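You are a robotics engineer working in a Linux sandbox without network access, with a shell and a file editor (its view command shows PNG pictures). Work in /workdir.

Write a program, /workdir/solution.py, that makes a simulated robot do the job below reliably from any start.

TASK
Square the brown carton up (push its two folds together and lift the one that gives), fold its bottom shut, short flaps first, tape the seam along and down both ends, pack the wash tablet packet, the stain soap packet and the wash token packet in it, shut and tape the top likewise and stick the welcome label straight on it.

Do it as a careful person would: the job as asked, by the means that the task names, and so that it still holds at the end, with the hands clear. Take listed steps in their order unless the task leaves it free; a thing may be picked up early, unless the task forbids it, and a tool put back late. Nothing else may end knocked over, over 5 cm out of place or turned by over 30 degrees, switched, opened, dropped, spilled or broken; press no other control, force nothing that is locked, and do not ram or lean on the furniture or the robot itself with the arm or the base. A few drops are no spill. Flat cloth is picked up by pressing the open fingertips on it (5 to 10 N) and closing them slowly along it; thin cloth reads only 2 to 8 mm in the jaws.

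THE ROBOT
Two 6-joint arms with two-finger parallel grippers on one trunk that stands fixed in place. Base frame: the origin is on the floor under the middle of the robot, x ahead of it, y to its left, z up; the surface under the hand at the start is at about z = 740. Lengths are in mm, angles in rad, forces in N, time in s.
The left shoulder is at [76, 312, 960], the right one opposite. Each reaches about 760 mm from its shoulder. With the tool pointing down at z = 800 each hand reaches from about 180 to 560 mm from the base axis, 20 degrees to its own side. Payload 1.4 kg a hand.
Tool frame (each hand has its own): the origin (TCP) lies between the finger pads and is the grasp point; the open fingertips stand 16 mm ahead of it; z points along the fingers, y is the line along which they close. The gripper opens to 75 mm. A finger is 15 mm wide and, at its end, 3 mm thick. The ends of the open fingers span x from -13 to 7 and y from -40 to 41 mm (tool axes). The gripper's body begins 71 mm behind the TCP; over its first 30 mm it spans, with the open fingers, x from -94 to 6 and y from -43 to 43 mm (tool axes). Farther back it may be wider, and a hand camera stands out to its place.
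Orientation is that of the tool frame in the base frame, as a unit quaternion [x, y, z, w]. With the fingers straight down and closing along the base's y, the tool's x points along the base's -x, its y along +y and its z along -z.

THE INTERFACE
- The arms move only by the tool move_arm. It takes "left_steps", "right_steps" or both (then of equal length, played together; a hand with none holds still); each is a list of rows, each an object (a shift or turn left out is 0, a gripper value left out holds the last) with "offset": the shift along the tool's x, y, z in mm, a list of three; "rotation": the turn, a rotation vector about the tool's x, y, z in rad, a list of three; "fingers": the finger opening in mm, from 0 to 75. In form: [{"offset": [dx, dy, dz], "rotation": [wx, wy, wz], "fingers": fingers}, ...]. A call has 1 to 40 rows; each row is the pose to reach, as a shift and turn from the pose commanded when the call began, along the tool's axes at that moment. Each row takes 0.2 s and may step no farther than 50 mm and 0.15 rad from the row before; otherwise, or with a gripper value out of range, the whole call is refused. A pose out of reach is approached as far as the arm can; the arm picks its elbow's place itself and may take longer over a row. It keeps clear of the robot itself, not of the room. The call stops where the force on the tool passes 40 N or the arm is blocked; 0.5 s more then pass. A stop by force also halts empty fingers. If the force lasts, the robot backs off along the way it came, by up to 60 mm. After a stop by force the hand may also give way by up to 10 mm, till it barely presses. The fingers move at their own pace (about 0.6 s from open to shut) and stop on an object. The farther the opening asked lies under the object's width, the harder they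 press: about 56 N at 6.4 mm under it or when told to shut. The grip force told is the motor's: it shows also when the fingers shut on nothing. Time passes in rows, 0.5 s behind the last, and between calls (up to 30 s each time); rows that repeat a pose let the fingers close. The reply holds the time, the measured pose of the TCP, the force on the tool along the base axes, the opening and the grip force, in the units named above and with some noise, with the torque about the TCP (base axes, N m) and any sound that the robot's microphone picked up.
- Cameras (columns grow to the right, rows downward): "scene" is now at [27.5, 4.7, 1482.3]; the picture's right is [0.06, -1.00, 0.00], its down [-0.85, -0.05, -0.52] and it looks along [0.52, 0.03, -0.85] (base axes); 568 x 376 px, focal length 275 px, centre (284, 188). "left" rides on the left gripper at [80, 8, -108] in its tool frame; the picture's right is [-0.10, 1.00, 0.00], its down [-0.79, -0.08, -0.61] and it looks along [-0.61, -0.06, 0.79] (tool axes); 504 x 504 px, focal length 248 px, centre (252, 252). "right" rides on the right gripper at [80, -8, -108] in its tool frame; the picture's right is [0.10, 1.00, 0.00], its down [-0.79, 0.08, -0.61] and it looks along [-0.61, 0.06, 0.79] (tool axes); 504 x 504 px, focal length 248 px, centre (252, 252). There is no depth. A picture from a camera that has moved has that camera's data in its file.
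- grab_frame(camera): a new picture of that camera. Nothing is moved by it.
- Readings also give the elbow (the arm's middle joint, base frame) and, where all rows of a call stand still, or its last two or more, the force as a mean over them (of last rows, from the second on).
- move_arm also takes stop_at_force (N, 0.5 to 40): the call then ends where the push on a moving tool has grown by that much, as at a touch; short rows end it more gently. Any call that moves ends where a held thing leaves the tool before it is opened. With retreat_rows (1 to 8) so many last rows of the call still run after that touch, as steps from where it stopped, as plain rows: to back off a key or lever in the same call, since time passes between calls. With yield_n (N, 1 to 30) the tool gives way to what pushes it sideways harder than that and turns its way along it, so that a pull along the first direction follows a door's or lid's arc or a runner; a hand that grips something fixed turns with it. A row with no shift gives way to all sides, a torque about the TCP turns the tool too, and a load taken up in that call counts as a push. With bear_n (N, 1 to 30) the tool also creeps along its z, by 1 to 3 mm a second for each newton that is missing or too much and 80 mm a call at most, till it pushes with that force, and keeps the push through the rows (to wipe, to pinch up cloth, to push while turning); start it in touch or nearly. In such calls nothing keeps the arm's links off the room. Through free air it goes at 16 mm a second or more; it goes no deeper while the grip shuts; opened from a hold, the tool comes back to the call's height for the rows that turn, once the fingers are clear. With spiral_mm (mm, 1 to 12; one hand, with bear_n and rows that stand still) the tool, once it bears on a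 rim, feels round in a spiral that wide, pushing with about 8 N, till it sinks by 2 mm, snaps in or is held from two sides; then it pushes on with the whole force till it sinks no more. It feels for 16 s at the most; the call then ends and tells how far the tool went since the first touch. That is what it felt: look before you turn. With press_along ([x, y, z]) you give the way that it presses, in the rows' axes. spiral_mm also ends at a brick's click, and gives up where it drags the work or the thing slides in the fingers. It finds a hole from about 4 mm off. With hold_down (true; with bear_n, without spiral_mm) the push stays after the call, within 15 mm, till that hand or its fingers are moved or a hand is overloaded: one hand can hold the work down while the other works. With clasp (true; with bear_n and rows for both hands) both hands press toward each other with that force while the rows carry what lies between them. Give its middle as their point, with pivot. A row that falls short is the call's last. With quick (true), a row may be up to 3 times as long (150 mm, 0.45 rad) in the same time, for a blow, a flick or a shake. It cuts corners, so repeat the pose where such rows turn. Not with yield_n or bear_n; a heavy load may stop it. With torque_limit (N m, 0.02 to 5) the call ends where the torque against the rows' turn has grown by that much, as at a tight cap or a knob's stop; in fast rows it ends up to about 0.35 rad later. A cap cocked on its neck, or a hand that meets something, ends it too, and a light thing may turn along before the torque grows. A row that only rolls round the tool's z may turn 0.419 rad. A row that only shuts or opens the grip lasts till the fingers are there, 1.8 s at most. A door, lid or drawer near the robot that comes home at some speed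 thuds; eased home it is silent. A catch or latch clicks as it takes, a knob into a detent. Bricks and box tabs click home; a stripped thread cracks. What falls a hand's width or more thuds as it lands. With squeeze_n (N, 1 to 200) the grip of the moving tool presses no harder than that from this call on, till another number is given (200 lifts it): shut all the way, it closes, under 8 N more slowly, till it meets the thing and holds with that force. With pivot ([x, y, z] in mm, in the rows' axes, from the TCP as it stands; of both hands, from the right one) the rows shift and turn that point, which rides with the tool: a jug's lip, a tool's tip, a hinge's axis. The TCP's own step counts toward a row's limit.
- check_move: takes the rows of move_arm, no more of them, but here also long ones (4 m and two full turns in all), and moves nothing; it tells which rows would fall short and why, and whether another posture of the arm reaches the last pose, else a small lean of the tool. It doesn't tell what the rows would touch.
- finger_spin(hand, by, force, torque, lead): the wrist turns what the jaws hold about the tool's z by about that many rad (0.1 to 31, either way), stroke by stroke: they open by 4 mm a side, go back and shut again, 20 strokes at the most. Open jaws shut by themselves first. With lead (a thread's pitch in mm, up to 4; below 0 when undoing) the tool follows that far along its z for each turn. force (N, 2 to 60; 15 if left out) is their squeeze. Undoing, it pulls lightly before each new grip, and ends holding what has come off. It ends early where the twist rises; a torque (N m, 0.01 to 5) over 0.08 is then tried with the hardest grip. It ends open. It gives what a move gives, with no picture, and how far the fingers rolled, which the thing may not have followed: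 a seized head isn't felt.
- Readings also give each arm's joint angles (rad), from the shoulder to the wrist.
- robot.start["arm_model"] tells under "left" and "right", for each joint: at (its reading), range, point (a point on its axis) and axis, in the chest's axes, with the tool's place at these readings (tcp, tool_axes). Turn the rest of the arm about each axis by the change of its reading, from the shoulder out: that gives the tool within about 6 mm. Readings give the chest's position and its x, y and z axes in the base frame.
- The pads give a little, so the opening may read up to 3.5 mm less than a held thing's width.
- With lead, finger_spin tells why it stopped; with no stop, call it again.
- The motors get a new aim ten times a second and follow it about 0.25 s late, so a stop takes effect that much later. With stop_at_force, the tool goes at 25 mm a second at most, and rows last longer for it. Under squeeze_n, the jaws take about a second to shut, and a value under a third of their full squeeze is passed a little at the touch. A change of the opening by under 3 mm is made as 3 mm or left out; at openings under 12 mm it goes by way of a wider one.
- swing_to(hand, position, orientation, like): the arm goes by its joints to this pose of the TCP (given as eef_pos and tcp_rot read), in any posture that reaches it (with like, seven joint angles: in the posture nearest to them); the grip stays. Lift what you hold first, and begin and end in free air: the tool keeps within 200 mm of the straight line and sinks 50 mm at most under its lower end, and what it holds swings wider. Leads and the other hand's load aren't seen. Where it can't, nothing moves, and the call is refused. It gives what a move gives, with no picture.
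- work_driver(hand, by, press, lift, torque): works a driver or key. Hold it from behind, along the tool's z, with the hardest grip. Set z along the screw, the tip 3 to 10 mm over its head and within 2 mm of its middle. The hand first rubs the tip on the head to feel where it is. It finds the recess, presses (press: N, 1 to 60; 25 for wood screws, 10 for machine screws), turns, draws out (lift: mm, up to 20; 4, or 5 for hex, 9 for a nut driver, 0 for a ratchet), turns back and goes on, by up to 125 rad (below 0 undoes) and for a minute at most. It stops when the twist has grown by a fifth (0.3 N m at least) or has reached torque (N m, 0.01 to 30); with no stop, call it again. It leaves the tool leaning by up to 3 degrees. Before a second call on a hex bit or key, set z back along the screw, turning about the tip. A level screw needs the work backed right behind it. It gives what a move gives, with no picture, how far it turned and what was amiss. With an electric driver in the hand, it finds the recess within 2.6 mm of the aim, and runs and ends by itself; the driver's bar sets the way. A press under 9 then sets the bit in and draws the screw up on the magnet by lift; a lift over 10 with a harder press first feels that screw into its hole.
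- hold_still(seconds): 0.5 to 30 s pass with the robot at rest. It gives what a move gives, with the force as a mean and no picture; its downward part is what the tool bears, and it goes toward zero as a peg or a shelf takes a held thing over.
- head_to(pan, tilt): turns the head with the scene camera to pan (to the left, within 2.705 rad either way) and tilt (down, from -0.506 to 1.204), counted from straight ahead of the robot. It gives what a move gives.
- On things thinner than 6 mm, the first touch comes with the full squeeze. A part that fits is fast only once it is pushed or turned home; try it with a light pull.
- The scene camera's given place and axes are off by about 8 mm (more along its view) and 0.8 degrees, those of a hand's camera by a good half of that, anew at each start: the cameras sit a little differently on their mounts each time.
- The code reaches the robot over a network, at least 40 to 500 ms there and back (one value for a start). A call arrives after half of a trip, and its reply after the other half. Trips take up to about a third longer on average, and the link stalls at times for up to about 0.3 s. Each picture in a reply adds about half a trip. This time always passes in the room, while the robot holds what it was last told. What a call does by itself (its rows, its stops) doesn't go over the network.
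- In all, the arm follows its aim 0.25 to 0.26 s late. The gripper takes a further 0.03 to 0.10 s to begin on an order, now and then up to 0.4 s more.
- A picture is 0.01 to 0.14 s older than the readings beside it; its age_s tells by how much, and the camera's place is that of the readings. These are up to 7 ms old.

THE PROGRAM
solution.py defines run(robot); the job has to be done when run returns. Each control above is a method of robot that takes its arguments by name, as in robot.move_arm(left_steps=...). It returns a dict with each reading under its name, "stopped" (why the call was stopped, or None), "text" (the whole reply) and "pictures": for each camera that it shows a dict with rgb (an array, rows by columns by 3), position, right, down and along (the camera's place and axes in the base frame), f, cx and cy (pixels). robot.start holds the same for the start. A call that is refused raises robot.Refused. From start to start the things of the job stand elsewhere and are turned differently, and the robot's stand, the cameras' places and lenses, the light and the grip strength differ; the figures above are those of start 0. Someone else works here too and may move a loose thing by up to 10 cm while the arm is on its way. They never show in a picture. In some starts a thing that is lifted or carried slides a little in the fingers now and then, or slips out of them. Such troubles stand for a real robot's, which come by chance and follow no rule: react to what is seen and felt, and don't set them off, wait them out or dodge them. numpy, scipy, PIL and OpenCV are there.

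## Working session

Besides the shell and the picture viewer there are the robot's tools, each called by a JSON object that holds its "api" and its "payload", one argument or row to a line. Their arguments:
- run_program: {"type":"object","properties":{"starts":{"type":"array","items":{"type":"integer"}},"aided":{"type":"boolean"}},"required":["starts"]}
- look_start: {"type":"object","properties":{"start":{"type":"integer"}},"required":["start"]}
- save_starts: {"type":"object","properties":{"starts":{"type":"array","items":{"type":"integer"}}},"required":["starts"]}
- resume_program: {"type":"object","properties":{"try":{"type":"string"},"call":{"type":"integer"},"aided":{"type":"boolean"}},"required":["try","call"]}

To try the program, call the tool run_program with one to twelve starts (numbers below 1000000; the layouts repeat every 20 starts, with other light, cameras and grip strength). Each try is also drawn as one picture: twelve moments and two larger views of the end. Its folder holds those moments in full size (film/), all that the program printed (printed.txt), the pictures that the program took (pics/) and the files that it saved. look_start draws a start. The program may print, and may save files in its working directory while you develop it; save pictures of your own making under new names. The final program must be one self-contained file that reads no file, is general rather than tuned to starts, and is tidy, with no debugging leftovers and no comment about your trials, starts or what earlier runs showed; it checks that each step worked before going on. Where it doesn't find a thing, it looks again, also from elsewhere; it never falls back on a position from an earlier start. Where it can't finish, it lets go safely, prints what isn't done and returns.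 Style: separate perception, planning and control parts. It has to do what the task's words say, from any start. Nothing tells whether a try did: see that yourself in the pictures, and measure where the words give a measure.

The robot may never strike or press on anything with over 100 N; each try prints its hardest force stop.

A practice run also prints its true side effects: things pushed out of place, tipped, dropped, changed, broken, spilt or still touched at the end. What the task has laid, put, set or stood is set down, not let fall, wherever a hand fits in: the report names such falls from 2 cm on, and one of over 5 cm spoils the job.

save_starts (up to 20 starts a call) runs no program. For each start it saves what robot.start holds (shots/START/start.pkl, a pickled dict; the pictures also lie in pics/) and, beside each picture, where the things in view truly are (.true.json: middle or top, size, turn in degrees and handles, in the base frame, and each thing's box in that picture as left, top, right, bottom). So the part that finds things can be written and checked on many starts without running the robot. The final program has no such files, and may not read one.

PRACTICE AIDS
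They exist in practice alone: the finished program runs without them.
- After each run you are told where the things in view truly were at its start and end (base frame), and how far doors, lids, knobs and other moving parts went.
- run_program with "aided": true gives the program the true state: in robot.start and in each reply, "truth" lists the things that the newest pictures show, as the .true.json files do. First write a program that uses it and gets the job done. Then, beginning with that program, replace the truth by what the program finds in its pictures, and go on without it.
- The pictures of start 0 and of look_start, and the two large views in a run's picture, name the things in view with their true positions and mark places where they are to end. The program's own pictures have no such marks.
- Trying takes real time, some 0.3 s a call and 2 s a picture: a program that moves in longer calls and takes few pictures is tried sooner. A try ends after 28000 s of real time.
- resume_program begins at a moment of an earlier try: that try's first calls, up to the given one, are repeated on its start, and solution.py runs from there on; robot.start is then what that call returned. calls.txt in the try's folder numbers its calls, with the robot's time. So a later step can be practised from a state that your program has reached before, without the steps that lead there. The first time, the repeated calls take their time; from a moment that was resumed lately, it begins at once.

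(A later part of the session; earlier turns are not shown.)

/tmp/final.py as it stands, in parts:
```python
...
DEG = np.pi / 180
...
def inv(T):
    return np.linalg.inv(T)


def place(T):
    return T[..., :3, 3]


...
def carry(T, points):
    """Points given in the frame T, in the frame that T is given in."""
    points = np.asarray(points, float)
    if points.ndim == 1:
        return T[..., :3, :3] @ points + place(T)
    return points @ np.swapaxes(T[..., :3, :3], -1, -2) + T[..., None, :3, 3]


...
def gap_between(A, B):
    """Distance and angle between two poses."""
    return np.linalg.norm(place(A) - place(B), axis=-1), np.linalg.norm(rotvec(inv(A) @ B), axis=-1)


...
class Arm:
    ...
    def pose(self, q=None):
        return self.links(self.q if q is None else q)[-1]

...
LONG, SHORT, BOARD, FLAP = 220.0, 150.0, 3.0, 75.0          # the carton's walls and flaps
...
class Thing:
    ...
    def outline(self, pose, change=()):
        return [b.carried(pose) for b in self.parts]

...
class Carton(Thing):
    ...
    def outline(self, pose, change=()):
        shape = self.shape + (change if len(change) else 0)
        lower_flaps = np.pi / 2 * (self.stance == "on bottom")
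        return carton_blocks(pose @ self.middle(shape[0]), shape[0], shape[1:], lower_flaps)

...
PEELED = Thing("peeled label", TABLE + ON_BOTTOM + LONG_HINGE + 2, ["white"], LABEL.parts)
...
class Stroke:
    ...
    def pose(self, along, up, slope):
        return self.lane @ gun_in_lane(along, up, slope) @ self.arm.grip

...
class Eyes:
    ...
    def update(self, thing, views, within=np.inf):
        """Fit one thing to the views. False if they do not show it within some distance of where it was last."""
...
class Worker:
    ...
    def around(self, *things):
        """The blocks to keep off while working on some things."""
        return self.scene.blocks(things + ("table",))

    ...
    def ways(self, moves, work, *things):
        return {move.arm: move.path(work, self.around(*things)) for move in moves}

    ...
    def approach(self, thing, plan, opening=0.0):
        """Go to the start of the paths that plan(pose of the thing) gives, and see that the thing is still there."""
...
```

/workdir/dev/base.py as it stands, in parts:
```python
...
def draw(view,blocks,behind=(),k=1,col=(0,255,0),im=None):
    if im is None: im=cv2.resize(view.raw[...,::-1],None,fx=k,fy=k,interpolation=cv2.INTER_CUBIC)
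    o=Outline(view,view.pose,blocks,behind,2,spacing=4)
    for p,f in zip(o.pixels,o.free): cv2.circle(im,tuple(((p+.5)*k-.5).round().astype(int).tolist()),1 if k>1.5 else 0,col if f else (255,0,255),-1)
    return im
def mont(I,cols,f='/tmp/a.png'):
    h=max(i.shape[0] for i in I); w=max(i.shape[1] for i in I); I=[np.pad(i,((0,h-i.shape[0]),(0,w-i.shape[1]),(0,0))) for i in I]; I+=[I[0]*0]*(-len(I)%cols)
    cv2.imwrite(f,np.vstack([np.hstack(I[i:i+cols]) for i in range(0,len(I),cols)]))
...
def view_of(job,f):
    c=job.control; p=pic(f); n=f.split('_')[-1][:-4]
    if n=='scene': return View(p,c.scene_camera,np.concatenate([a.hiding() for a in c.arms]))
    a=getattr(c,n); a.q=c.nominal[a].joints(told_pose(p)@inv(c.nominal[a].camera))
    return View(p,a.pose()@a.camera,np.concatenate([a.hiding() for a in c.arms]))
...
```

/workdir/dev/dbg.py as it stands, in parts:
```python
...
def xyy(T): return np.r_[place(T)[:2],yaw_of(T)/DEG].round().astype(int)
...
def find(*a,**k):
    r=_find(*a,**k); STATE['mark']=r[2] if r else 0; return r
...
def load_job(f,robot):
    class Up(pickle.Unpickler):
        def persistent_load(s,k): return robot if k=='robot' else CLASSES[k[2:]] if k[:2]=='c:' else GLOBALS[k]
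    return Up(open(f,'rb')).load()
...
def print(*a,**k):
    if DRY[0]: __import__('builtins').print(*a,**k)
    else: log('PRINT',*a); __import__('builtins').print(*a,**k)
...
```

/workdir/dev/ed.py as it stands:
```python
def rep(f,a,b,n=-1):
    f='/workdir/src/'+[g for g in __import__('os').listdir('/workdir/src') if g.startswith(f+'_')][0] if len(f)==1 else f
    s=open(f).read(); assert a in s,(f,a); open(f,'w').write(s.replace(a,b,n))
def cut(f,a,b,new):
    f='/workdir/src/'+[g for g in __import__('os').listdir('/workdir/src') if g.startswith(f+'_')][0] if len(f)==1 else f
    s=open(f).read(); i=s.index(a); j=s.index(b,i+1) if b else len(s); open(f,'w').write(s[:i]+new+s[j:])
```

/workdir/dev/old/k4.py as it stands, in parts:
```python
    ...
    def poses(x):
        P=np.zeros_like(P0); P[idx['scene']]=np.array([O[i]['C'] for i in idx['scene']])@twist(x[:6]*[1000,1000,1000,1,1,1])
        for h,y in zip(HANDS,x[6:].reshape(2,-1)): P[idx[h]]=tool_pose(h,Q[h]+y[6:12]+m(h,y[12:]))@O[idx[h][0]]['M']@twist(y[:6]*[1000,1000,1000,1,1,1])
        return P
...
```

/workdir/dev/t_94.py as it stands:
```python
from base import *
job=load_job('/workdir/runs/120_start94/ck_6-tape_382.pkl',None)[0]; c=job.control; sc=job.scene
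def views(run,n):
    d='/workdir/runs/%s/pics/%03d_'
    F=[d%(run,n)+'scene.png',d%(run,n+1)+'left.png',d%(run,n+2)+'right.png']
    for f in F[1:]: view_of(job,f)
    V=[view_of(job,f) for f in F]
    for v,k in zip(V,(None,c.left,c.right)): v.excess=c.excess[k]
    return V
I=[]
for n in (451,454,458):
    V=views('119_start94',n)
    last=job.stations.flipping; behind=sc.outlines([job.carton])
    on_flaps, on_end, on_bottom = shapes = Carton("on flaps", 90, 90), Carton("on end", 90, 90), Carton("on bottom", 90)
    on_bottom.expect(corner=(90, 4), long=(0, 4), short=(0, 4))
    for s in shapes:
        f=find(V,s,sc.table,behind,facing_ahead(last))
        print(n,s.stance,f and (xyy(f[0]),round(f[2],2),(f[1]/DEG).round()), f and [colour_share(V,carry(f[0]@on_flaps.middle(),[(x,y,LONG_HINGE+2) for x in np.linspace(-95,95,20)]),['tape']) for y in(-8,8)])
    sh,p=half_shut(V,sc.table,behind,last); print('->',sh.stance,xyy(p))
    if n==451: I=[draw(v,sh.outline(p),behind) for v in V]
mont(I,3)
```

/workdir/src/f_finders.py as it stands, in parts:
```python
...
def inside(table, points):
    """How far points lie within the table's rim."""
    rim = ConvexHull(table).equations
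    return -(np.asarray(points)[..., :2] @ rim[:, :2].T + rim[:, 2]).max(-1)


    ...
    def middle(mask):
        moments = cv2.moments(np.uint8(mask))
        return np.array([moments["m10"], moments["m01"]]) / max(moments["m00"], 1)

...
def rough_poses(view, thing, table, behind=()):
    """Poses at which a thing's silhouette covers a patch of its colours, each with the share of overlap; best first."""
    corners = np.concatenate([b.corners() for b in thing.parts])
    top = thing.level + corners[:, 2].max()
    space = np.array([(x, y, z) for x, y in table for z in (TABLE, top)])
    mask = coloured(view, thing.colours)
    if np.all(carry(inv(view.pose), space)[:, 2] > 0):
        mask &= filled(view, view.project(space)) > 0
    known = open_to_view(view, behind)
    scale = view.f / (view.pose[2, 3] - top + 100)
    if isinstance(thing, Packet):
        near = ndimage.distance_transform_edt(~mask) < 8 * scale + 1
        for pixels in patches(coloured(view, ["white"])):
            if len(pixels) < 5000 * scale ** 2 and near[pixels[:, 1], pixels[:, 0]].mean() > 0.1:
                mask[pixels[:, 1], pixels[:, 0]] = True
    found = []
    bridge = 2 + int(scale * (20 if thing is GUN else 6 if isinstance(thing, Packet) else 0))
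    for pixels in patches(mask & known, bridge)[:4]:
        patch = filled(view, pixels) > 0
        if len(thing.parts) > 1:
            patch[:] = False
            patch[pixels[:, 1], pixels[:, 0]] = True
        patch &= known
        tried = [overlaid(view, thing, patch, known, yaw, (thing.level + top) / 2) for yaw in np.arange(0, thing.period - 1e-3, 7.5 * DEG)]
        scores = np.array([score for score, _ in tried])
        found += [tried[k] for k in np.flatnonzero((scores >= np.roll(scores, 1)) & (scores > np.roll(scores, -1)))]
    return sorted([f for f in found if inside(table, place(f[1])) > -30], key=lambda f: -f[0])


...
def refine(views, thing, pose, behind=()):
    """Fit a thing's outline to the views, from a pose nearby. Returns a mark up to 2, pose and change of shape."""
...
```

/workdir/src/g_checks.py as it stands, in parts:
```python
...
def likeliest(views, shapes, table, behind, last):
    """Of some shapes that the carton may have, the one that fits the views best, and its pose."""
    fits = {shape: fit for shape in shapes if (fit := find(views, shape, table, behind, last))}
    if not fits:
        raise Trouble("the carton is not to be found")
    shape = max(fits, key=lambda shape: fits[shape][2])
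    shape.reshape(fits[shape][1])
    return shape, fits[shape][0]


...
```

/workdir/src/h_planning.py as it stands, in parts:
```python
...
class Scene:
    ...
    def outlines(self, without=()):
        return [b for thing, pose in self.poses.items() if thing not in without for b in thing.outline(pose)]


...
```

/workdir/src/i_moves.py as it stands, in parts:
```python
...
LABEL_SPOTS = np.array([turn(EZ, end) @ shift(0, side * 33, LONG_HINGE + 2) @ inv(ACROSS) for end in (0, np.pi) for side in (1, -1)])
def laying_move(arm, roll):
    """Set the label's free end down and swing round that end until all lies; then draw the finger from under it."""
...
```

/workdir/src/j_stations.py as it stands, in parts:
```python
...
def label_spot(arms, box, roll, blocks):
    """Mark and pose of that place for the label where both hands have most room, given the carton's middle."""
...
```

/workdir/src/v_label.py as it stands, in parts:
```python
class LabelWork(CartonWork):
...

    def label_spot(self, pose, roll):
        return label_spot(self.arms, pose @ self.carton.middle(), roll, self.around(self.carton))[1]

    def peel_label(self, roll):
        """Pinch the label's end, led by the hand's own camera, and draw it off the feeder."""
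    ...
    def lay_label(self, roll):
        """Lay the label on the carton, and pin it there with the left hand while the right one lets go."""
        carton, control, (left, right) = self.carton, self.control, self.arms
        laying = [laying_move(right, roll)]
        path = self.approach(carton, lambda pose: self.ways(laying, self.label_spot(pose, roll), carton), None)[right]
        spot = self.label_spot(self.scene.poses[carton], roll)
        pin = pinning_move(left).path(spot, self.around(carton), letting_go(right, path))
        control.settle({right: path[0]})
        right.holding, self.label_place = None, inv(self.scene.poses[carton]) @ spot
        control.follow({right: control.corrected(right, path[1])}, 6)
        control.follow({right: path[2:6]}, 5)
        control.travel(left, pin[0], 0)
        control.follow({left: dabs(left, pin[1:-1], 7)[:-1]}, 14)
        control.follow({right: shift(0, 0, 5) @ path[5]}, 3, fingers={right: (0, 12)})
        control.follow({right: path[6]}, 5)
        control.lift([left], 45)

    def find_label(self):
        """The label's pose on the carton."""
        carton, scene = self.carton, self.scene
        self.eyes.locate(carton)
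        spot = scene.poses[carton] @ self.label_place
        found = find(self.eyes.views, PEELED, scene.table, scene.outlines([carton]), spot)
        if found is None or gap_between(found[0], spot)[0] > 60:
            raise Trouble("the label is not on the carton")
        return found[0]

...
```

```bash
cd /workdir/dev; cat > t_98.py <<'E'
from base import *
job=load_job('/workdir/runs/120_start98/ck_14-stick_762.pkl',None)[0]; c=job.control; sc=job.scene
def views(run,n):
    d='/workdir/runs/%s/pics/%03d_'
    F=[d%(run,n)+'scene.png',d%(run,n+1)+'left.png',d%(run,n+2)+'right.png']
    for f in F[1:]: view_of(job,f)
    V=[view_of(job,f) for f in F]
    for v,k in zip(V,(None,c.left,c.right)): v.excess=c.excess[k]
    return V
I=[]
print(xyy(sc.poses[job.carton]),xyy(job.label_place),job.carton.shape/DEG)
for n in (749,752,761):
    V=views('119_start98',n)
    ok=job.eyes.update(job.carton,V); P=sc.poses[job.carton]
    spot=P@job.label_place; behind=sc.outlines([job.carton])
    f=find(V,PEELED,sc.table,behind,spot); print(n,ok,xyy(P),'spot',xyy(spot),spot[2,3],f and (xyy(f[0]),f[2]))
    print([(round(o,2),xyy(p)) for o,p in rough_poses(V[0],PEELED,sc.table,behind)[:4]]); r=refine(V,PEELED,spot,behind); print(r[0],xyy(r[1]))
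    if n==749: I=[draw(v,job.carton.outline(P)+PEELED.outline(spot),behind,k=2 if v is V[0] else 1.2) for v in V]
mont(I,3)
E
python3 t_98.py
```

```text
[ 384   97 -180] [  0 -33  90] [87.3 87.4 93.4 84.4 92.3]Traceback (most recent call last):
  File "/workdir/dev/t_98.py", line 14, in <module>
    ok=job.eyes.update(job.carton,V); P=sc.poses[job.carton]
  File "<string>", line 3117, in _upd
AttributeError: 'NoneType' object has no attribute 'fresh'
```

View /tmp/a.png

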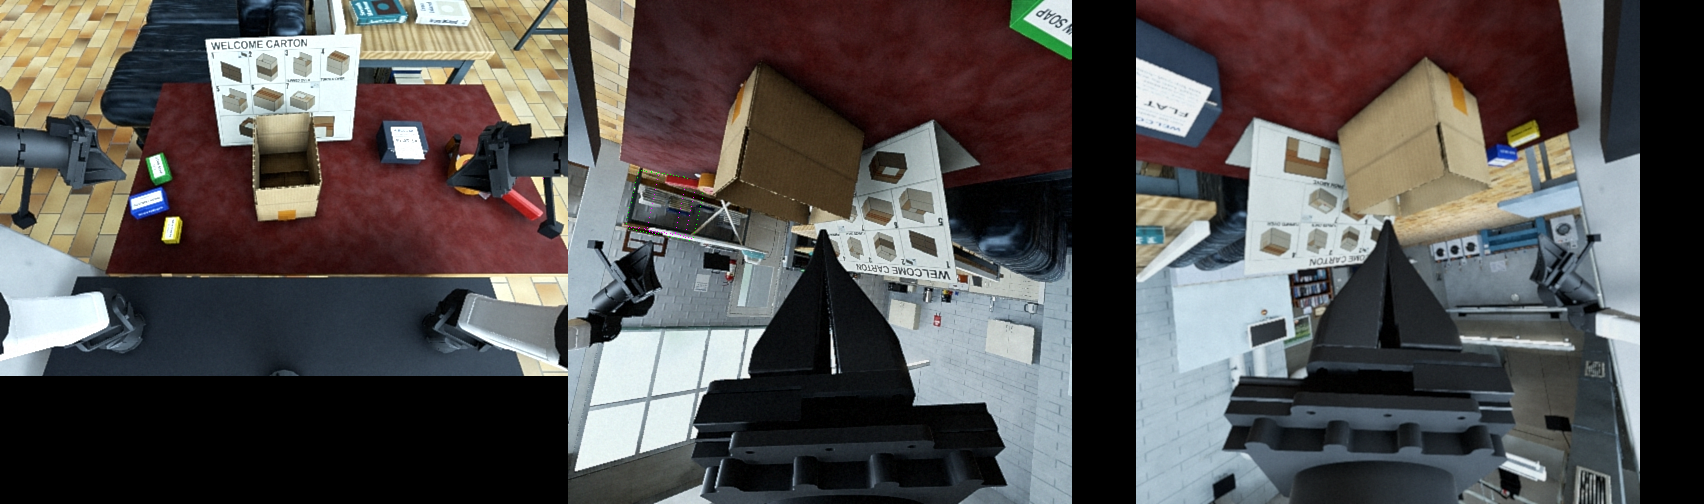

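```bash
cd /workdir/dev; sed -i 's/job.eyes.update(job.carton,V)/_update(job.eyes,job.carton,V)/; s/^from base import \*/from base import *\nfrom base import _update/' t_98.py; python3 t_98.py && python3 -c "
import cv2; i=cv2.imread('/tmp/a.png'); cv2.imwrite('/tmp/a.png',i[:620,300:2900][:, list(range(0,600))+list(range(836,1440))+list(range(1972,2576))])"
```

```text
[ 384   97 -180] [  0 -33  90] [87.3 87.4 93.4 84.4 92.3]
749 True [ 413  126 -169] spot [407 158 -79] 845.4000000000002 (array([403, 162, -79]), np.float64(1.9045584045584045))
[(np.float64(0.95), array([403, 161,  97])), (np.float64(0.81), array([ 850, -359,    0])), (np.float64(0.04), array([ 237, -582,   22])), (np.float64(0.03), array([ 230, -582,    0]))]
1.9045584045584045 [403 162 -79]
752 True [ 413  126 -169] spot [407 158 -79] 845.4000000000002 (array([403, 162, -79]), np.float64(1.9164630006788865))
[(np.float64(0.95), array([403, 161,  97])), (np.float64(0.81), array([ 851, -361,    0])), (np.float64(0.04), array([ 237, -583,   22])), (np.float64(0.04), array([ 240, -580,   37]))]
1.9164630006788865 [403 162 -79]
761 True [ 413  126 -169] spot [407 158 -79] 845.4000000000002 (array([404, 161, -79]), np.float64(1.9521788913585234))
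[(np.float64(0.95), array([403, 161,  97])), (np.float64(0.81), array([ 851, -361,    0])), (np.float64(0.04), array([ 240, -580,   37])), (np.float64(0.04), array([ 237, -582,   22]))]
1.9521788913585234 [404 161 -79]
```

View /tmp/a.png

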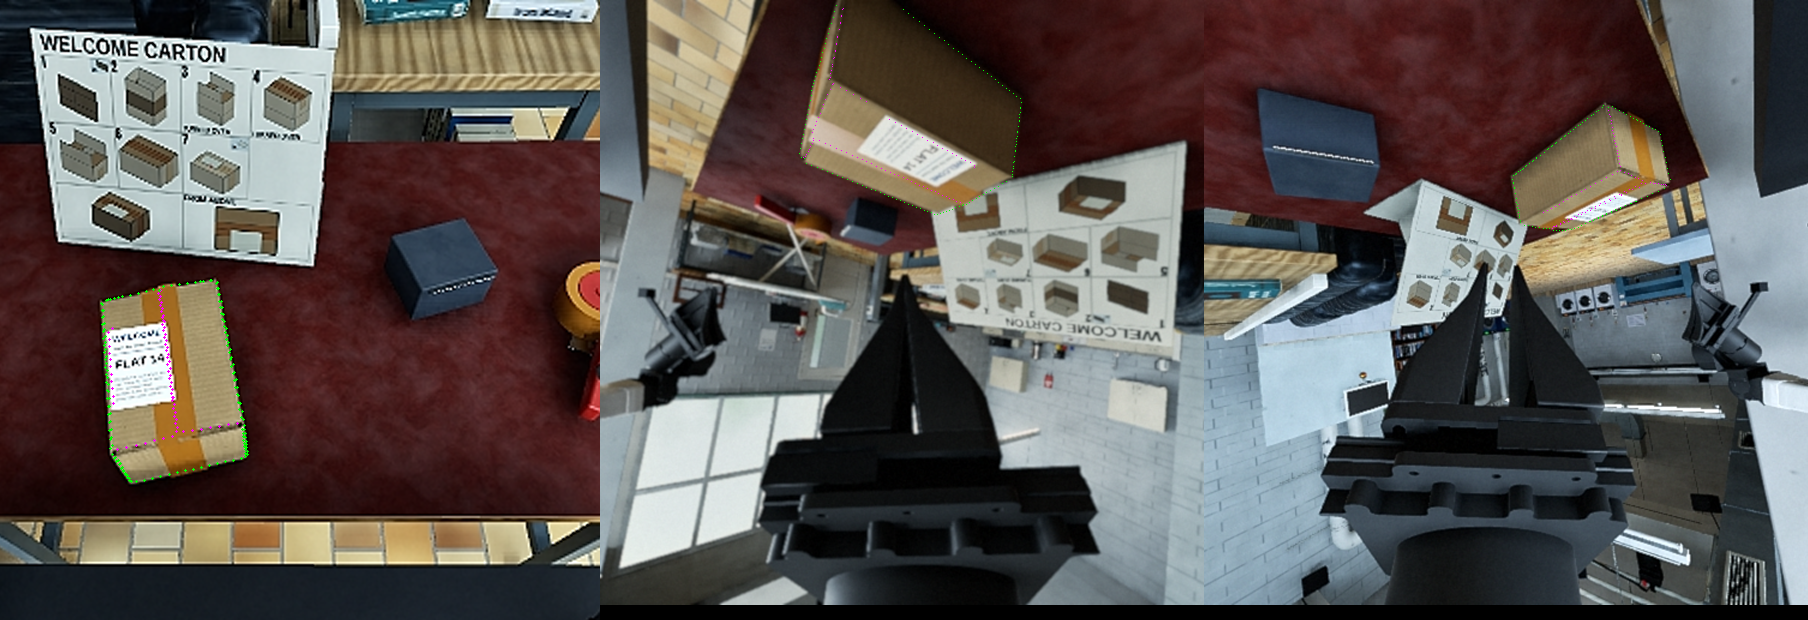

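```bash
cd /workdir/dev; cat ../src/j_stations.py; sed -n '733,752p' ../runs/119_start98/calls.txt | cut -c1-160; python3 -c "
import cv2,numpy as np
d='/workdir/runs/119_start98/pics/'
I=[cv2.imread(d+'%d_scene.png'%n)[60:300,120:480] for n in (705,711,715,733,735,749)]
cv2.imwrite('/tmp/a.png',np.vstack([np.hstack(I[:3]),np.hstack(I[3:])]))"
```

```text
class Stations:
    """The places on the table where the steps are best done, by reach and by the room between the other things."""

    def __init__(self, scene, arms, carton):
        self.table, self.arms = scene.table, arms
        self.fixed = scene.blocks(PACKETS + [carton, "table"])
        self.taken = []                 # balls of the carton and the hands in the planned steps
        self.lengthwise, self.crosswise = {}, {}
        for stance in ("on flaps", "on bottom"):
            box = Carton(stance, 90)
            moves = closing_moves(arms)
            self.lengthwise[stance] = self.choose(box, np.arange(-45, -4, 5), [m.within(box.middle()) for m in moves], flat_pose(390, 30, 0, -0.3))
            moves = crosswise_moves(arms, stance)
            self.crosswise[stance] = self.choose(box, [-90, -80, -100], [m.within(box.middle()) for m in moves],
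                                                 moved_to(inv(ACROSS), place(self.lengthwise[stance])))
        beside = moved_to(inv(ACROSS), place(self.crosswise["on flaps"]) - (SHORT / 2) * EY)
        tube, shut = Carton("lying", 76), Carton("on flaps", 90, 90)
        tipping = tipped(tube, shift(-55, 0, 0), shift(-55, 0, 0))
        opening = squaring_moves(arms) + [tipping_move(arms[0], tube, tipping)]
        self.flat = self.choose(carton, [-90, -80, -100, -70, -110], opening, beside, overhang=35)
        self.taken += [carry_balls(self.flat @ pose, tube.balls()) for pose in tipping]
        flip = Clasp(shut, HERE, HERE, np.pi)
        self.flipping = self.choose(shut, [0, -10, 10], [flip.holding_move(arm) for arm in arms], moved_to(HERE, place(self.lengthwise["on flaps"])))
        self.taken.append(carry_balls(self.flipping, flip.swept))
        route = slide_route(carton, scene.poses[carton], self.flat, self.fixed, self.table)
        taken = np.concatenate(self.taken + [carry_balls(route, carton.balls()).reshape(-1, 4)])
        taken = taken[taken[:, 2] - taken[:, 3] < TABLE + 90]
        self.taken = taken[np.unique(taken // 8, axis=0, return_index=True)[1]]

    def choose(self, thing, yaws, moves, near, overhang=8):
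        mark, spot = carton_spot(thing, yaws, moves, near, self.table, self.fixed, overhang=overhang)
        if mark <= HOPELESS:
            raise Trouble("there is no place on the table for one of the steps")
        self.taken.append(carry_balls(spot, bounds(thing).balls(40)))
        self.taken += [move.balls(move.path(spot, self.fixed)) for move in moves]
        return spot


def bounds(thing):
    centres = thing.balls()[:, :3]
    return Block(shift((centres.min(0) + centres.max(0)) / 2), np.ptp(centres, axis=0))


def carton_spot(carton, yaws, moves, near, table, blocks, taken=None, overhang=8):
    """Mark and pose of the best place for doing some moves on the carton, not far from another place."""
    x, y, yaw = flat_grid(np.arange(290, 500, 12), np.arange(-120, 200, 15), yaws)
    spots, hull = flat_pose(x, y, carton.level, yaw * DEG), bounds(carton)
    spots = spots[inside(table, carry(spots, hull.corners())).min(1) > -overhang]
    cost = (-crowding(clearance(carry_balls(spots, hull.balls(40)), blocks, taken), 30) + np.abs(wrap(yaw_of(spots) - yaw_of(near), np.pi)) / 3
            + np.linalg.norm((place(spots) - place(near))[:, :2], axis=1) / 800)
    mark, best = best_station(spots, cost, moves, blocks)
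    return mark, spots[best]


def label_spot(arms, box, roll, blocks):
    """Mark and pose of that place for the label where both hands have most room, given the carton's middle."""
    laying, pinning = laying_move(arms[1], roll), pinning_move(arms[0])

    def mark(spot):
        ease, way = laying.best(spot, blocks, None, HOPELESS)
        if ease <= HOPELESS:
            return ease
        return min(ease, pinning.best(spot, blocks, letting_go(arms[1], spot @ laying.paths[way]), HOPELESS)[0])

    marks = [mark(spot) for spot in box @ LABEL_SPOTS]
    return max(marks), box @ LABEL_SPOTS[np.argmax(marks)]


def labelling_spot(arms, carton, scene):
    """Where the shut carton is to stand for its label, clear of the hand at the feeder, and the roll of that hand."""
    arm, label, blocks, plans = arms[1], scene.poses[LABEL], scene.blocks([carton, "table"]), [(HOPELESS, 0, None)]
    for roll in ROLLS:
        peeling, laying = peeling_move(arm, roll), laying_move(arm, roll)
        mark, way = peeling.best(label, scene.blocks([LABEL, carton, "table"]), None, HOPELESS)
        anywhere = Move(arm, carton.middle() @ LABEL_SPOTS[:, None, None] @ laying.paths, laying.cost, 12, room=laying.room)
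        for yaw in (0, 15, 30, 45, 60, -75, -90, -105):
            ease, spot = carton_spot(carton, [yaw], [anywhere], scene.poses[carton], scene.table, blocks, peeling.balls(label @ peeling.paths[way]))
            both = (3 * min(mark, ease) + ease) / 4
            if both > max(plans, key=lambda plan: plan[0])[0]:
                room = min(label_spot(arms, box, roll, blocks)[0] for box in spot @ turn(EZ, np.array([-0.1, 0.1])) @ carton.middle())
                plans.append((both + min(room + 0.2, 0), roll, spot))
    _, roll, spot = max(plans, key=lambda plan: plan[0])
    if spot is None:
        raise Trouble("there is no place for labelling the carton")
    return spot, roll


def regrip_spot(arm, scene, taken, getting_there):
    """Where to lay the gun, turned round, so that the hand can take it in the grip for taping."""
    now = scene.poses[GUN]
    x, y, yaw = flat_grid(np.arange(220, 520, 25), np.arange(-600, -200, 25), np.arange(-165, 166, 15))
    spots = flat_pose(x, y, GUN.level, yaw_of(now) + yaw * DEG)
    on_table = inside(scene.table, carry(spots, GUN.hull()[:, :3])).min(1) > 15
    spots = spots[on_table & (wielding_move(arm).ease(spots)[1][:, 0] > 0)]
    others = scene.blocks([GUN, "table"] + [thing for thing in scene.poses if isinstance(thing, Carton)])
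    midway = blend(now, spots[:, None], [0.25, 0.5, 0.75])
    gaps = np.minimum(clearance(carry_balls(spots, GUN.hull()), others, taken), 10 + clearance(carry_balls(midway, GUN.hull()), others).min(1))
    distance, angle = gap_between(now, spots)
    moves = [wielding_move(arm), carrying_move(arm, GUN, HERE[None]).also_at(now, others)]
    mark, best = best_station(spots, -crowding(gaps, 35) + distance / 700 + angle / 8, moves, others, getting_there)
    if mark <= HOPELESS:
        raise Trouble("there is no place to turn the tape gun round")
    return spots[best]


def parking_spot(arm, packet, scene, stations, getting_there):
    """The nearest place where a packet is out of the way and easy to take; None if it cannot be carried to any."""
    now = scene.poses[packet]
    x, y, yaw = flat_grid(np.arange(200, 560, 20), np.arange(140, 600, 20), np.arange(-75, 91, 15))
    spots = flat_pose(x, y, packet.level, yaw_of(now) + yaw * DEG)
    spots = np.r_[now[None], spots[inside(scene.table, place(spots)) > 65]]
    hull, others = Block(np.eye(4), packet.size).balls(50), scene.blocks([packet, "table"])
    gaps = clearance(carry_balls(spots, hull), others, stations.taken)
    distance, angle = gap_between(now, spots)
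    cost = -crowding(gaps, 35) + 0.45 * (distance > 0) + distance / 700 + angle / 5
    moves = [picking_move(arm, packet), carrying_move(arm, packet, HERE[None]).also_at(now, others)]
    carton = bounds(Carton("on bottom", 90)).grown(15).carried(stations.crosswise["on bottom"])
    mark, best = best_station(spots, cost, moves, others + [carton], getting_there)
    return spots[best] if mark > HOPELESS else None


def dragging_route(arm, packet, scene):
    """The straight way along which a packet that cannot be gripped is best drawn to where it can, or nearer."""
    now, others = scene.poses[packet], scene.blocks([packet, "table"])
    dx, dy = flat_grid(np.arange(-150, 61, 15), np.arange(-150, 151, 15))
    spots = (shift(dx, dy, 0) @ now)[np.hypot(dx, dy) > 30]
    spots = spots[inside(scene.table, place(spots)) > 50]
    routes = np.array([blend(now, spot, np.linspace(0, 1, 7)) for spot in spots])
    gaps = clearance(carry_balls(routes[:, 2:], Block(np.eye(4), packet.size).balls(30)), others).min(1)
    tipping = np.abs(unit(place(spots) - place(now)) @ now[:3, 1]) * packet.size[2] / packet.size[1]
    cost = gap_between(now, spots)[0] / 300 + np.maximum(tipping - 0.6, 0) - crowding(gaps, 12)
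    mark, best = best_station(spots, cost, [carrying_move(arm, packet, HERE[None])], others)
    return routes[best if mark > HOPELESS else np.argmin(cost + gap_between(arm.base, spots)[0] / 100)]


733 1186.2 s grab_frame
734 1188.8 s move_arm
735 1191.3 s move_arm
736 1191.4 s grab_frame
737 1193.9 s move_arm
738 1196.4 s move_arm
739 1196.5 s grab_frame
740 1196.7 s grab_frame
741 1196.9 s grab_frame
742 1198.1 s grab_frame
743 1198.3 s grab_frame
744 1198.5 s grab_frame
745 1199.8 s grab_frame
746 1202.3 s move_arm
747 1204.8 s move_arm
748 1204.9 s grab_frame
749 1207.4 s move_arm
750 1209.9 s move_arm
751 1210.0 s grab_frame
752 1210.2 s grab_frame
```

View /tmp/a.png

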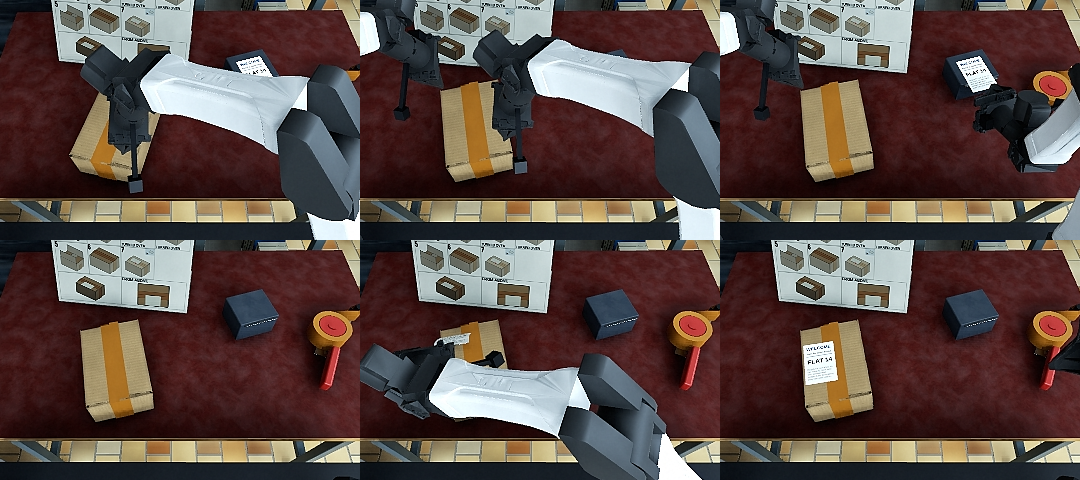

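```bash
cd /workdir/dev; cat >> t_98.py <<'E'
for n in (749,752,761,764,773,776,785,788,797):
    V=views('119_start98',n)
    R=rough_poses(V[0],PEELED,sc.table,behind)[:2]
    print(n,[(round(float(o),2),xyy(p).tolist(),round(float(refine(V,PEELED,p,behind)[0]),2)) for o,p in R], round(float(refine(V,PEELED,spot,behind)[0]),2))
print([xyy(s).tolist() for s in LABEL_SPOTS])
E
python3 t_98.py | tail -10; grep -n "LABEL_SPOTS" ../src/i_moves.py; grep -n "SEE.*carton\|STEP" ../runs/120_start98/log.txt | tail -14 | cut -c1-130
```

```text
749 [(0.95, [403, 161, 97], 1.9), (0.81, [850, -359, 0], 1.73)] 1.9
752 [(0.95, [403, 161, 97], 1.92), (0.81, [851, -361, 0], 1.8)] 1.92
761 [(0.95, [403, 161, 97], 1.95), (0.81, [851, -361, 0], 1.77)] 1.95
764 [(0.95, [403, 161, 97], 1.95), (0.82, [851, -360, 0], 1.77)] 1.95
773 [(0.95, [402, 160, 97], 1.92), (0.81, [851, -361, 0], 1.77)] 1.92
776 [(0.95, [403, 160, 97], 1.93), (0.81, [851, -361, 0], 1.73)] 1.93
785 [(0.95, [403, 161, 97], 1.94), (0.82, [851, -360, 0], 1.73)] 1.94
788 [(0.95, [403, 161, 97], 1.94), (0.81, [851, -361, 0], 1.77)] 1.94
797 [(0.95, [403, 161, 97], 1.94), (0.81, [851, -361, 0], 1.77)] 1.94
[[0, 33, -90], [0, -33, -90], [0, -33, 90], [0, 33, 90]]
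299:LABEL_SPOTS = np.array([turn(EZ, end) @ shift(0, side * 33, LONG_HINGE + 2) @ inv(ACROSS) for end in (0, np.pi) for side in (1, -1)])
1163:STEP put_back right
1180:SEE #682 carton 1.87 [392  87 161] [88 86 93 88 92] err [-0.9 -0.7 -0.3] z792 W87 BB=90 BT=90 FT=90 LT=94 RB=90 RT=92
1183:==== STEP put the tape gun back #683
1184:STEP carry_low right tape gun 
1204:==== STEP stick the label on #699
1205:STEP slide  
1208:SEE #705 carton 1.88 [390  86 162] [88 84 93 85 92] err [-2.9 -1.   0.2] z792 W87 BT=90 FT=90 LT=94 RT=92
1217:SEE #711 carton 1.88 [ 382   97 -179] [88 84 93 85 92] err [-3.5 -0.4  0.4] z792 W87 BT=90 FT=90 LT=94 RT=92
1218:STEP peel_label 
1238:STEP lay_label 
1241:SEE #735 carton 1.79 [ 382   97 -179] [88 84 93 84 92] err [-4.   0.1 -0.4] z792 W87 BT=90 FT=90 LT=94
1255:STEP smooth_label
1258:SEE #750 carton 1.90 [ 384   97 -180] [88 86 93 85 92] err [-1.5 -0.9 -0.3] z792 W87 BT=90 FT=90 LT=94
1263:SEE #761 carton 1.93 [ 384   97 -180] [87 87 93 84 92] err [-1.5 -0.5 -0.4] z792 W87 BB=90 BT=90 FT=90 LT=94
```

```bash
cd /workdir/dev; python3 - <<'E'
from ed import *
rep('v','''        laying = [laying_move(right, roll)]
        path = self.approach(carton, lambda pose: self.ways(laying, self.label_spot(pose, roll), carton), None)[right]
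        spot = self.label_spot(self.scene.poses[carton], roll)
''','''        on_carton = []

        def plan(pose):
            best = label_spot(self.arms, pose @ carton.middle(), roll, self.around(carton))[1]
            on_carton.append(inv(pose) @ best)
            return self.ways([laying_move(right, roll)], best, carton)

        path = self.approach(carton, plan, None)[right]
        spot = self.scene.poses[carton] @ on_carton[-1]
''')
rep('v','''inv(self.scene.poses[carton]) @ spot
''','''on_carton[-1]
''')
rep('v','''    def label_spot(self, pose, roll):
        return label_spot(self.arms, pose @ self.carton.middle(), roll, self.around(self.carton))[1]

''','')
rep('v','''        if found is None or gap_between(found[0], spot)[0] > 60:
''','''        if found is None or np.any(np.abs(carry(inv(scene.poses[carton]), place(found[0]))[:2]) > (LONG / 2, SHORT / 2)):
''')
rep('g','''    """Of some shapes that the carton may have, the one that fits the views best, and its pose."""''','''    """Of some shapes that the carton may have, the one that fits the views best near its last place, and its pose."""''')
rep('g','''key=lambda shape: fits[shape][2])''','''key=lambda shape: (gap_between(last, fits[shape][0])[0] < 200, fits[shape][2]))''')
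rep('f','''    return sorted([f for f in found if inside(table, place(f[1])) > -30], key=lambda f: -f[0])''','''    least = 20 if isinstance(thing, Carton) else -30        # floors and furniture beyond the table may look like card
    return sorted([f for f in found if inside(table, place(f[1])) > least], key=lambda f: -f[0])''')
E
python3 t_94.py | grep -e '->'; cat ../src/t_packets.py ../src/h_planning.py; cat ../runs/119_start92/printed.txt
```

```text
-> on bottom [452  -1   4]
-> on bottom [455   1   4]
-> on bottom [453  -1   3]
class PacketWork(CartonWork):
    """Moving the packets out of the way, and into the carton."""

    def clear_packets(self):
        for packet in sorted(set(PACKETS) & set(self.scene.poses), key=lambda packet: self.scene.poses[packet][0, 3]):
            self.park(packet)

    def park(self, packet):
        """See to it that a packet lies where the left hand can take it from above, and off the stations."""
        for load in (4, 6, 8, 9, 9, 9, 9, 9):       # in case it has to be dragged, and the fingertips slip on it
            getting_there = functools.partial(self.carrying_mark, self.left, packet)
            spot = parking_spot(self.left, packet, self.scene, self.stations, getting_there)
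            if spot is None:
                self.drag_packet(packet, load)
            elif gap_between(spot, self.scene.poses[packet])[0] > 0:
                self.carry_low(self.left, packet, spot)
            else:
                return
            self.eyes.confirm(packet, [self.left])
        raise Trouble("the %s cannot be got out of the way" % packet.name)

    def pack(self, packet):
        """Put a packet in the carton, unless it has got there already, and see it there."""
        arm, carton = self.left, self.carton
        if packet in self.scene.poses:
            self.crosswise()
            self.lower_in(packet)
        else:
            work = facing_right(self.scene.poses[carton]) @ carton.middle()
            self.control.travel(arm, self.ways([packing_move(arm, packet)], work, carton)[arm][0], 0)
        self.eyes.confirm(carton, [arm])
        if not any(shows_inside(view, packet, self.scene.poses[carton] @ carton.middle()) for view in self.eyes.views):
            self.eyes.locate(packet)
            raise Trouble("the %s is not in the carton" % packet.name)

    def lower_in(self, packet):
        arm, control, carton = self.left, self.control, self.carton
        if self.mark([picking_move(arm, packet)], self.scene.poses[packet], packet) < -0.8:
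            self.park(packet)
        picking = [picking_move(arm, packet)]
        path = self.approach(packet, lambda pose: self.ways(picking, pose, packet), packet.opening)[arm]
        self.take(arm, packet, path[1])
        control.follow({arm: path[0]}, 12)
        path = self.approach_carton([packing_move(arm, packet)], facing_right, None)[arm]
        control.settle({arm: path[0]}, 2.5)
        control.follow({arm: path[1:-1]}, 12)
        self.set_down(arm, path[-1] @ inv(arm.grip), packet.width + 9)
        del self.scene.poses[packet]
        if packet is TABLETS:
            push = self.ways([stowing_move(arm)], facing_right(self.scene.poses[carton]) @ carton.middle(), carton)[arm]
            control.follow({arm: push[0]}, 8)
            control.grip([arm], 0)
            control.follow({arm: push[1:]}, 6)
        control.follow({arm: path[-2::-1]}, 12)

    def drag_packet(self, packet, load):
        arm, control = self.left, self.control

        def plan(pose):
            return self.ways([dragging_move(arm, packet, dragging_route(arm, packet, self.scene))], HERE, packet)

        path = self.approach(packet, plan)[arm]
        control.follow({arm: path[1]}, 10)
        control.follow({arm: dragging(arm, path[1:-1], load)}, 10)
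        control.lift([arm])
        self.scene.poses[packet] = shift(place(path[-2]) - place(path[1])) @ self.scene.poses[packet]


# ======================================================================================================================
# Planning
# ======================================================================================================================


HOPELESS = -1.8        # moves are marked from 1 (easy) down; at this mark one is not tried
BODY_ROOM = 10.0       # the robot keeps its arms about this far off its own body


class Scene:
    """Where the table and the things are, as last seen."""

    def __init__(self):
        self.table, self.poses = None, {}
        self.body_room = BODY_ROOM
        self.unseen = [Block(shift(600, 0, 780), (800, 1400, 80)), Block(shift(800, 100, 870), (460, 700, 280)),
                       *self.sides(-480, 460)]

    @staticmethod
    def sides(right, left):
        """Nothing is known of the room beside the table, so the arms keep out of it."""
        return [Block(shift(0, y, 1000), (700, 200, 2000), "room") for y in (right - 190, left + 190)]

    def blocks(self, without=()):
        """All that the arms must keep off, but for some things or the table."""
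        things = [b for thing, pose in self.poses.items() if thing not in without for b in thing.blocks(pose)]
        body = [b.grown(self.body_room) for b in ROBOT_BLOCKS]
        return things + self.unseen + body + ([] if "table" in without else [TABLE_BLOCK])

    def outlines(self, without=()):
        return [b for thing, pose in self.poses.items() if thing not in without for b in thing.outline(pose)]


def clearance(balls, blocks, other=None):
    """Least distance from each set of balls to the blocks and to the other balls."""
    least = np.full(balls.shape[:-2], 200.0)
    low, high = balls[..., :3].reshape(-1, 3).min(0) - 100, balls[..., :3].reshape(-1, 3).max(0) + 100
    for block in blocks:
        corners = block.corners()
        if (corners.max(0) > low).all() and (corners.min(0) < high).all():
            least = np.minimum(least, (block.distance(balls[..., :3]) - balls[..., 3]).min(-1))
    if other is not None:
        least = np.minimum(least, ball_gap(balls, other))
    return least


def ball_gap(a, b, enough=90.0):
    """Least distance from each set of balls in a to the balls b, as far as it is less than enough."""
    gaps = np.full(a.shape[:-1], enough + a[..., 3].max())
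    for radius in np.unique(b[:, 3]):
        centres = KDTree(b[b[:, 3] == radius, :3], balanced_tree=False)
        gaps = np.minimum(gaps, centres.query(a[..., :3], distance_upper_bound=gaps.max() + radius)[0] - radius)
    return (gaps - a[..., 3]).min(-1)


def orientations(axis, cone, step=10 * DEG, rolls=24):
    """Tool orientations whose z lies within a cone round an axis, and the angle of each from that axis."""
    base = frame(np.zeros(3), axis, EX if abs(unit(axis)[0]) < 0.9 else EY)
    found, tilts = [], []
    for tilt in np.arange(0, cone + 1e-6, step):
        for way in np.linspace(0, 2 * np.pi, max(1, int(2 * np.pi * np.sin(tilt) / step)), endpoint=False):
            leaning = base @ turn((np.cos(way), np.sin(way), 0), tilt)
            found.append(leaning @ turn(EZ, np.arange(rolls) * 2 * np.pi / rolls))
            tilts += [tilt] * rolls
    return np.concatenate(found), np.array(tilts)


class Move:
    """The paths (ways x poses, in the work's frame) by which a hand can do its part in a step, each with a cost."""

    def __init__(self, arm, paths, cost=0.0, opening=0.0, load=NOTHING, room=15.0, meanwhile=None, push=0.0):
        self.arm, self.paths, self.room = arm, np.reshape(paths, (-1,) + np.shape(paths)[-3:]), room
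        self.opening = opening
        self.push = push                # the force with which the hand presses down at the path's end
        self.meanwhile = meanwhile      # a move of the other hand, with one way, that this one has to leave room for
        self.cost = np.broadcast_to(cost, np.shape(paths)[:-3]).ravel()
        self.hand, self.bare = arm.hand_balls(opening, load), arm.hand_balls(opening, NOTHING)
        self.stout = np.r_[self.bare[:, 3] > 0, np.zeros(len(load), bool)]      # all but fingers and load

    def within(self, T):
        """The same move, for a frame in which its own frame is T."""
        move = copy.copy(self)
        move.paths, move.meanwhile = T @ self.paths, self.meanwhile and self.meanwhile.within(T)
        return move

    def balls(self, path):
        return self.arm.balls(self.arm.joints(path), self.hand).reshape(-1, 4)

    def claimed(self, work):
        """The balls of its first way, with the margin that the robot keeps between its own arms."""
        q = self.arm.joints(work @ self.paths[0])
        padded = self.arm.balls(q, self.bare) + [0, 0, 0, 42]
        return np.concatenate([self.arm.balls(q, self.hand), padded], 1).reshape(-1, 4)

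    def ease(self, work):
        """Postures for a place of the work (or for many), and a mark up to 1 for each way by its reach and cost."""
        q = self.arm.joints(work[..., None, None, :, :] @ self.paths)
        margin = np.where(np.abs(np.diff(q, axis=-2)).max((-1, -2), initial=0) > 1.6, -1, joint_margin(q).min(-1))
        return q, np.minimum(margin / 0.3, 1) - self.cost - 3 * (margin < 0.02)

    def best(self, work, blocks, other=None, beat=-np.inf):
        """Mark and number of the best way, clearance included; ways that cannot beat a given mark are skipped."""
        q, bound = self.ease(work)
        other = self.meanwhile.claimed(work) if self.meanwhile else other
        order, found = np.argsort(-bound), (-np.inf, 0)
        for i in range(0, len(order), 8):
            batch = order[i:i + 8]
            if max(found[0], beat) >= bound[batch[0]]:
                break
            found = max(found, *zip(bound[batch] + self.crowded(q[batch], blocks, other), batch))
        return found

    def crowded(self, q, blocks, other=None):
        """What some ways, given by their postures, lose for want of room. The robot also checks the told posture."""
        if self.push:
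            q = np.concatenate([q, q[:, -1:] + self.arm.strain(q[:, -1:], -self.push * EZ, place(TIP))], 1)
        balls = self.arm.balls(q, self.hand)
        stout = np.r_[self.stout, np.ones(balls.shape[-2] - len(self.stout), bool)]
        gap = np.minimum(clearance(balls, blocks, other), (balls[..., 2] - balls[..., 3])[..., stout].min(-1) - TABLE + 4).min(1)
        return crowding(gap, self.room)

    def also_at(self, work, blocks):
        """Charge each way with how hard it is at another place of the work."""
        q, marks = self.ease(work)
        self.cost = (1 - marks - self.crowded(q, blocks)) / 2
        self.cost[self.cost > 1] = np.inf
        return self

    def path(self, work, blocks, other=None):
        mark, way = self.best(work, blocks, other, HOPELESS)
        if mark <= HOPELESS:
            raise Trouble("the %s hand has no posture for the step" % self.arm.name)
        return work @ self.paths[way]


def crowding(gap, room):
    """What a mark loses by too small a clearance."""
    return -1.5 * np.clip(1 - gap / room, 0, 3) ** 2 - 2 * (gap < 0)


def best_station(stations, cost, moves, blocks, getting_there=None):
    """Of many places for the work, the one where the hardest of some moves is easiest. Returns its mark and number.

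    The likeliest places are also marked by `getting_there`.
    """
    bound = -np.asarray(cost, float) + 1
    for move in moves:
        hopeful = np.flatnonzero(bound > HOPELESS)
        batches = 1 + len(hopeful) * move.paths[..., 0, 0].size // 100000
        for some in np.array_split(hopeful, batches) if len(hopeful) else []:
            bound[some] = np.minimum(bound[some], move.ease(stations[some])[1].max(-1) - cost[some])
    found, tried = (HOPELESS, 0), 0
    for i in np.argsort(-bound):
        mark = bound[i]
        for move in moves:
            if mark > found[0] + 0.01:
                mark = min(mark, move.best(stations[i], blocks, None, found[0] + cost[i])[0] - cost[i])
        if getting_there and mark > found[0] + 0.01:
            mark, tried = min(mark, getting_there(stations[i]) - cost[i]), tried + 1
        found = (mark, i) if mark > found[0] + 0.01 else found
        if tried > (40 if found[0] <= HOPELESS else 12):
            break
    return found


def route(arm, start, goal, hand, blocks, other, room=22.0):
    """Postures from start to goal between which straight joint moves keep clear."""
    ends = arm.balls(np.array([start, goal]), hand)
    end_gaps = clearance(ends, blocks, other)
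    least_bend = min(FOREARM_BEND + 0.55, start[2], goal[2]) - 0.01

    def free(a, b):
        q = np.linspace(a, b, int(np.abs(b - a).max() / 0.035) + 2)
        balls = arm.balls(q, hand)
        away = np.linalg.norm(balls[:, None, :, :3] - ends[..., :3], axis=-1).max(-1)
        need = np.minimum(room, (np.minimum(end_gaps, room) - 3 + 0.12 * away).min(1))
        return (clearance(balls, blocks, other) >= need).all() and (q[:, 2] > least_bend).all()

    def shortened(way):
        kept, i = [way[0]], 0
        while i < len(way) - 1:
            i = next(j for j in range(len(way) - 1, i, -1) if j == i + 1 or free(way[i], way[j]))
            kept.append(way[i])
        return kept

    def escapes(q):
        T = arm.pose(q)
        tries = [shift(0, 0, up) @ T @ shift(0, 0, -back) for up, back in
                 ((60, 0), (0, 50), (60, 50), (130, 0), (130, 70), (220, 60), (0, 120))]
        return [e for e in arm.joints(np.array(tries)) if joint_margin(e) > 0.02 and free(q, e)]

    if free(start, goal):
        return [start, goal]
    trees = [[[q]] + [[q, e] for e in escapes(q)] for q in (start, goal)]
    for a, b in sorted(itertools.product(*trees), key=lambda ab: np.abs(np.diff(ab[0] + ab[1][::-1], axis=0)).sum()):
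        if free(a[-1], b[-1]):
            return shortened(a + b[::-1])
    rng = np.random.default_rng(0)
    for n in range(500):
        grow, meet = trees[n % 2], trees[1 - n % 2]
        aim = start + (goal - start) * rng.random() + rng.normal(size=6) * (0.25 + n / 800)
        aim = np.clip(aim - [0, 0.15, 0.1, 0, 0, 0], JOINT_LOW + 0.1, JOINT_HIGH - 0.1)
        near = min(grow, key=lambda way: np.linalg.norm(way[-1] - aim))
        aim = near[-1] + (aim - near[-1]) * min(1, 0.6 / np.linalg.norm(aim - near[-1]))
        if free(near[-1], aim):
            grow.append(near + [aim])
            far = min(meet, key=lambda way: np.linalg.norm(way[-1] - aim))
            if free(aim, far[-1]):
                way = grow[-1] + far[::-1]
                return shortened(way[::-1] if n % 2 else way)
    raise Trouble("the %s arm finds no free way" % arm.name)


def slide_route(thing, start, goal, blocks, table, room=12.0):
    """Poses along which a thing slides over the table from start to goal, bent round what is in the way."""
    half = np.linspace(0, 1, 7)
    bends = np.array([shift(dx, dy, 0) @ blend(start, goal, u) for u in (0.5, 0, 1)
                      for dx in (0, -40, 40, -90, 90) for dy in (0, -40, 40, -100, 100, -180, 180)])
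    routes = np.array([np.r_[blend(start, bend, half), blend(bend, goal, half[1:])] for bend in bends])
    gaps = clearance(carry_balls(routes, thing.balls()), blocks)
    lack = np.maximum(np.minimum(room, gaps[:, [0, -1]].min(1, keepdims=True)) - gaps, 0).max(1)
    lack += np.maximum(min(40, inside(table, place(start))) - inside(table, place(routes)), 0).max(1)
    steps, turns = gap_between(routes[:, :-1], routes[:, 1:])
    return routes[np.argmin(np.hypot(steps, 100 * turns).sum(1) + 40 * lack + np.linspace(0, 1, len(routes)))]


def rest_pose(arm):
    """Where a hand waits: beside the work and out of the scene camera's way."""
    return arm.pose(np.array([-0.35, -0.15, 1.55, 1.0, np.pi / 2, -0.1]) - arm.zero)


def watch_pose(arm):
    """Where a hand's camera sees the work from the side."""
    return arm.pose(np.array([-0.46, -0.22, 1.95, 1.3, 0.74, -1.1]) - arm.zero)


def view_axis(arm):
    """The middle of that part of a hand's picture which the fingers leave free, as a frame in the tool frame."""
    return arm.camera @ turn(EX, 22 * DEG)


def survey_postures(arm, scene, count=10):
    """Postures that differ as much as they can while the hand's camera looks at the table's middle."""
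    q = np.random.default_rng(1).uniform([-0.3, -0.6, 0.9, -1.0, 0.6, -1.8], [1.3, 1.0, 2.4, 1.35, 2.55, 1.8], (6000, 6))
    eyes = arm.pose(q) @ view_axis(arm)
    sight = np.array([500, 50 * arm.side, TABLE]) - place(eyes)
    far = np.linalg.norm(sight, axis=1)
    q = q[(np.sum(sight * eyes[:, :3, 2], 1) > 0.93 * far) & (far > 230) & (far < 480) & (-sight[:, 2] > 0.45 * far)]
    q = q[clearance(arm.balls(q), scene.blocks(), arm.other.balls()) > 65]
    picked = [q[np.linalg.norm(q - q.mean(0), axis=1).argmin()]]
    while len(picked) < count:
        picked.append(q[np.linalg.norm(q[:, None] - picked, axis=-1).min(1).argmax()])
    return sorted(picked, key=lambda posture: -posture[5] * arm.side)


Trouble (square the carton up): a move ended early: right hand out of reach, approached as far as the arm can: row 1 (row 1: the arm would meet the robot's body; short by 6.0 mm and 0.035 rad).
Trouble (pack the wash token packet): the wash token packet was missed.
Trouble (pack the wash token packet): too many indices for array: array is 1-dimensional, but 2 were indexed.
Trouble (pack the wash token packet): too many indices for array: array is 1-dimensional, but 2 were indexed.
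Trouble (pack the wash token packet): too many indices for array: array is 1-dimensional, but 2 were indexed.
Trouble (pack the wash token packet): too many indices for array: array is 1-dimensional, but 2 were indexed.
Not done: pack the wash token packet, fold the top shut, tape the top, put the tape gun back, stick the label on.
```

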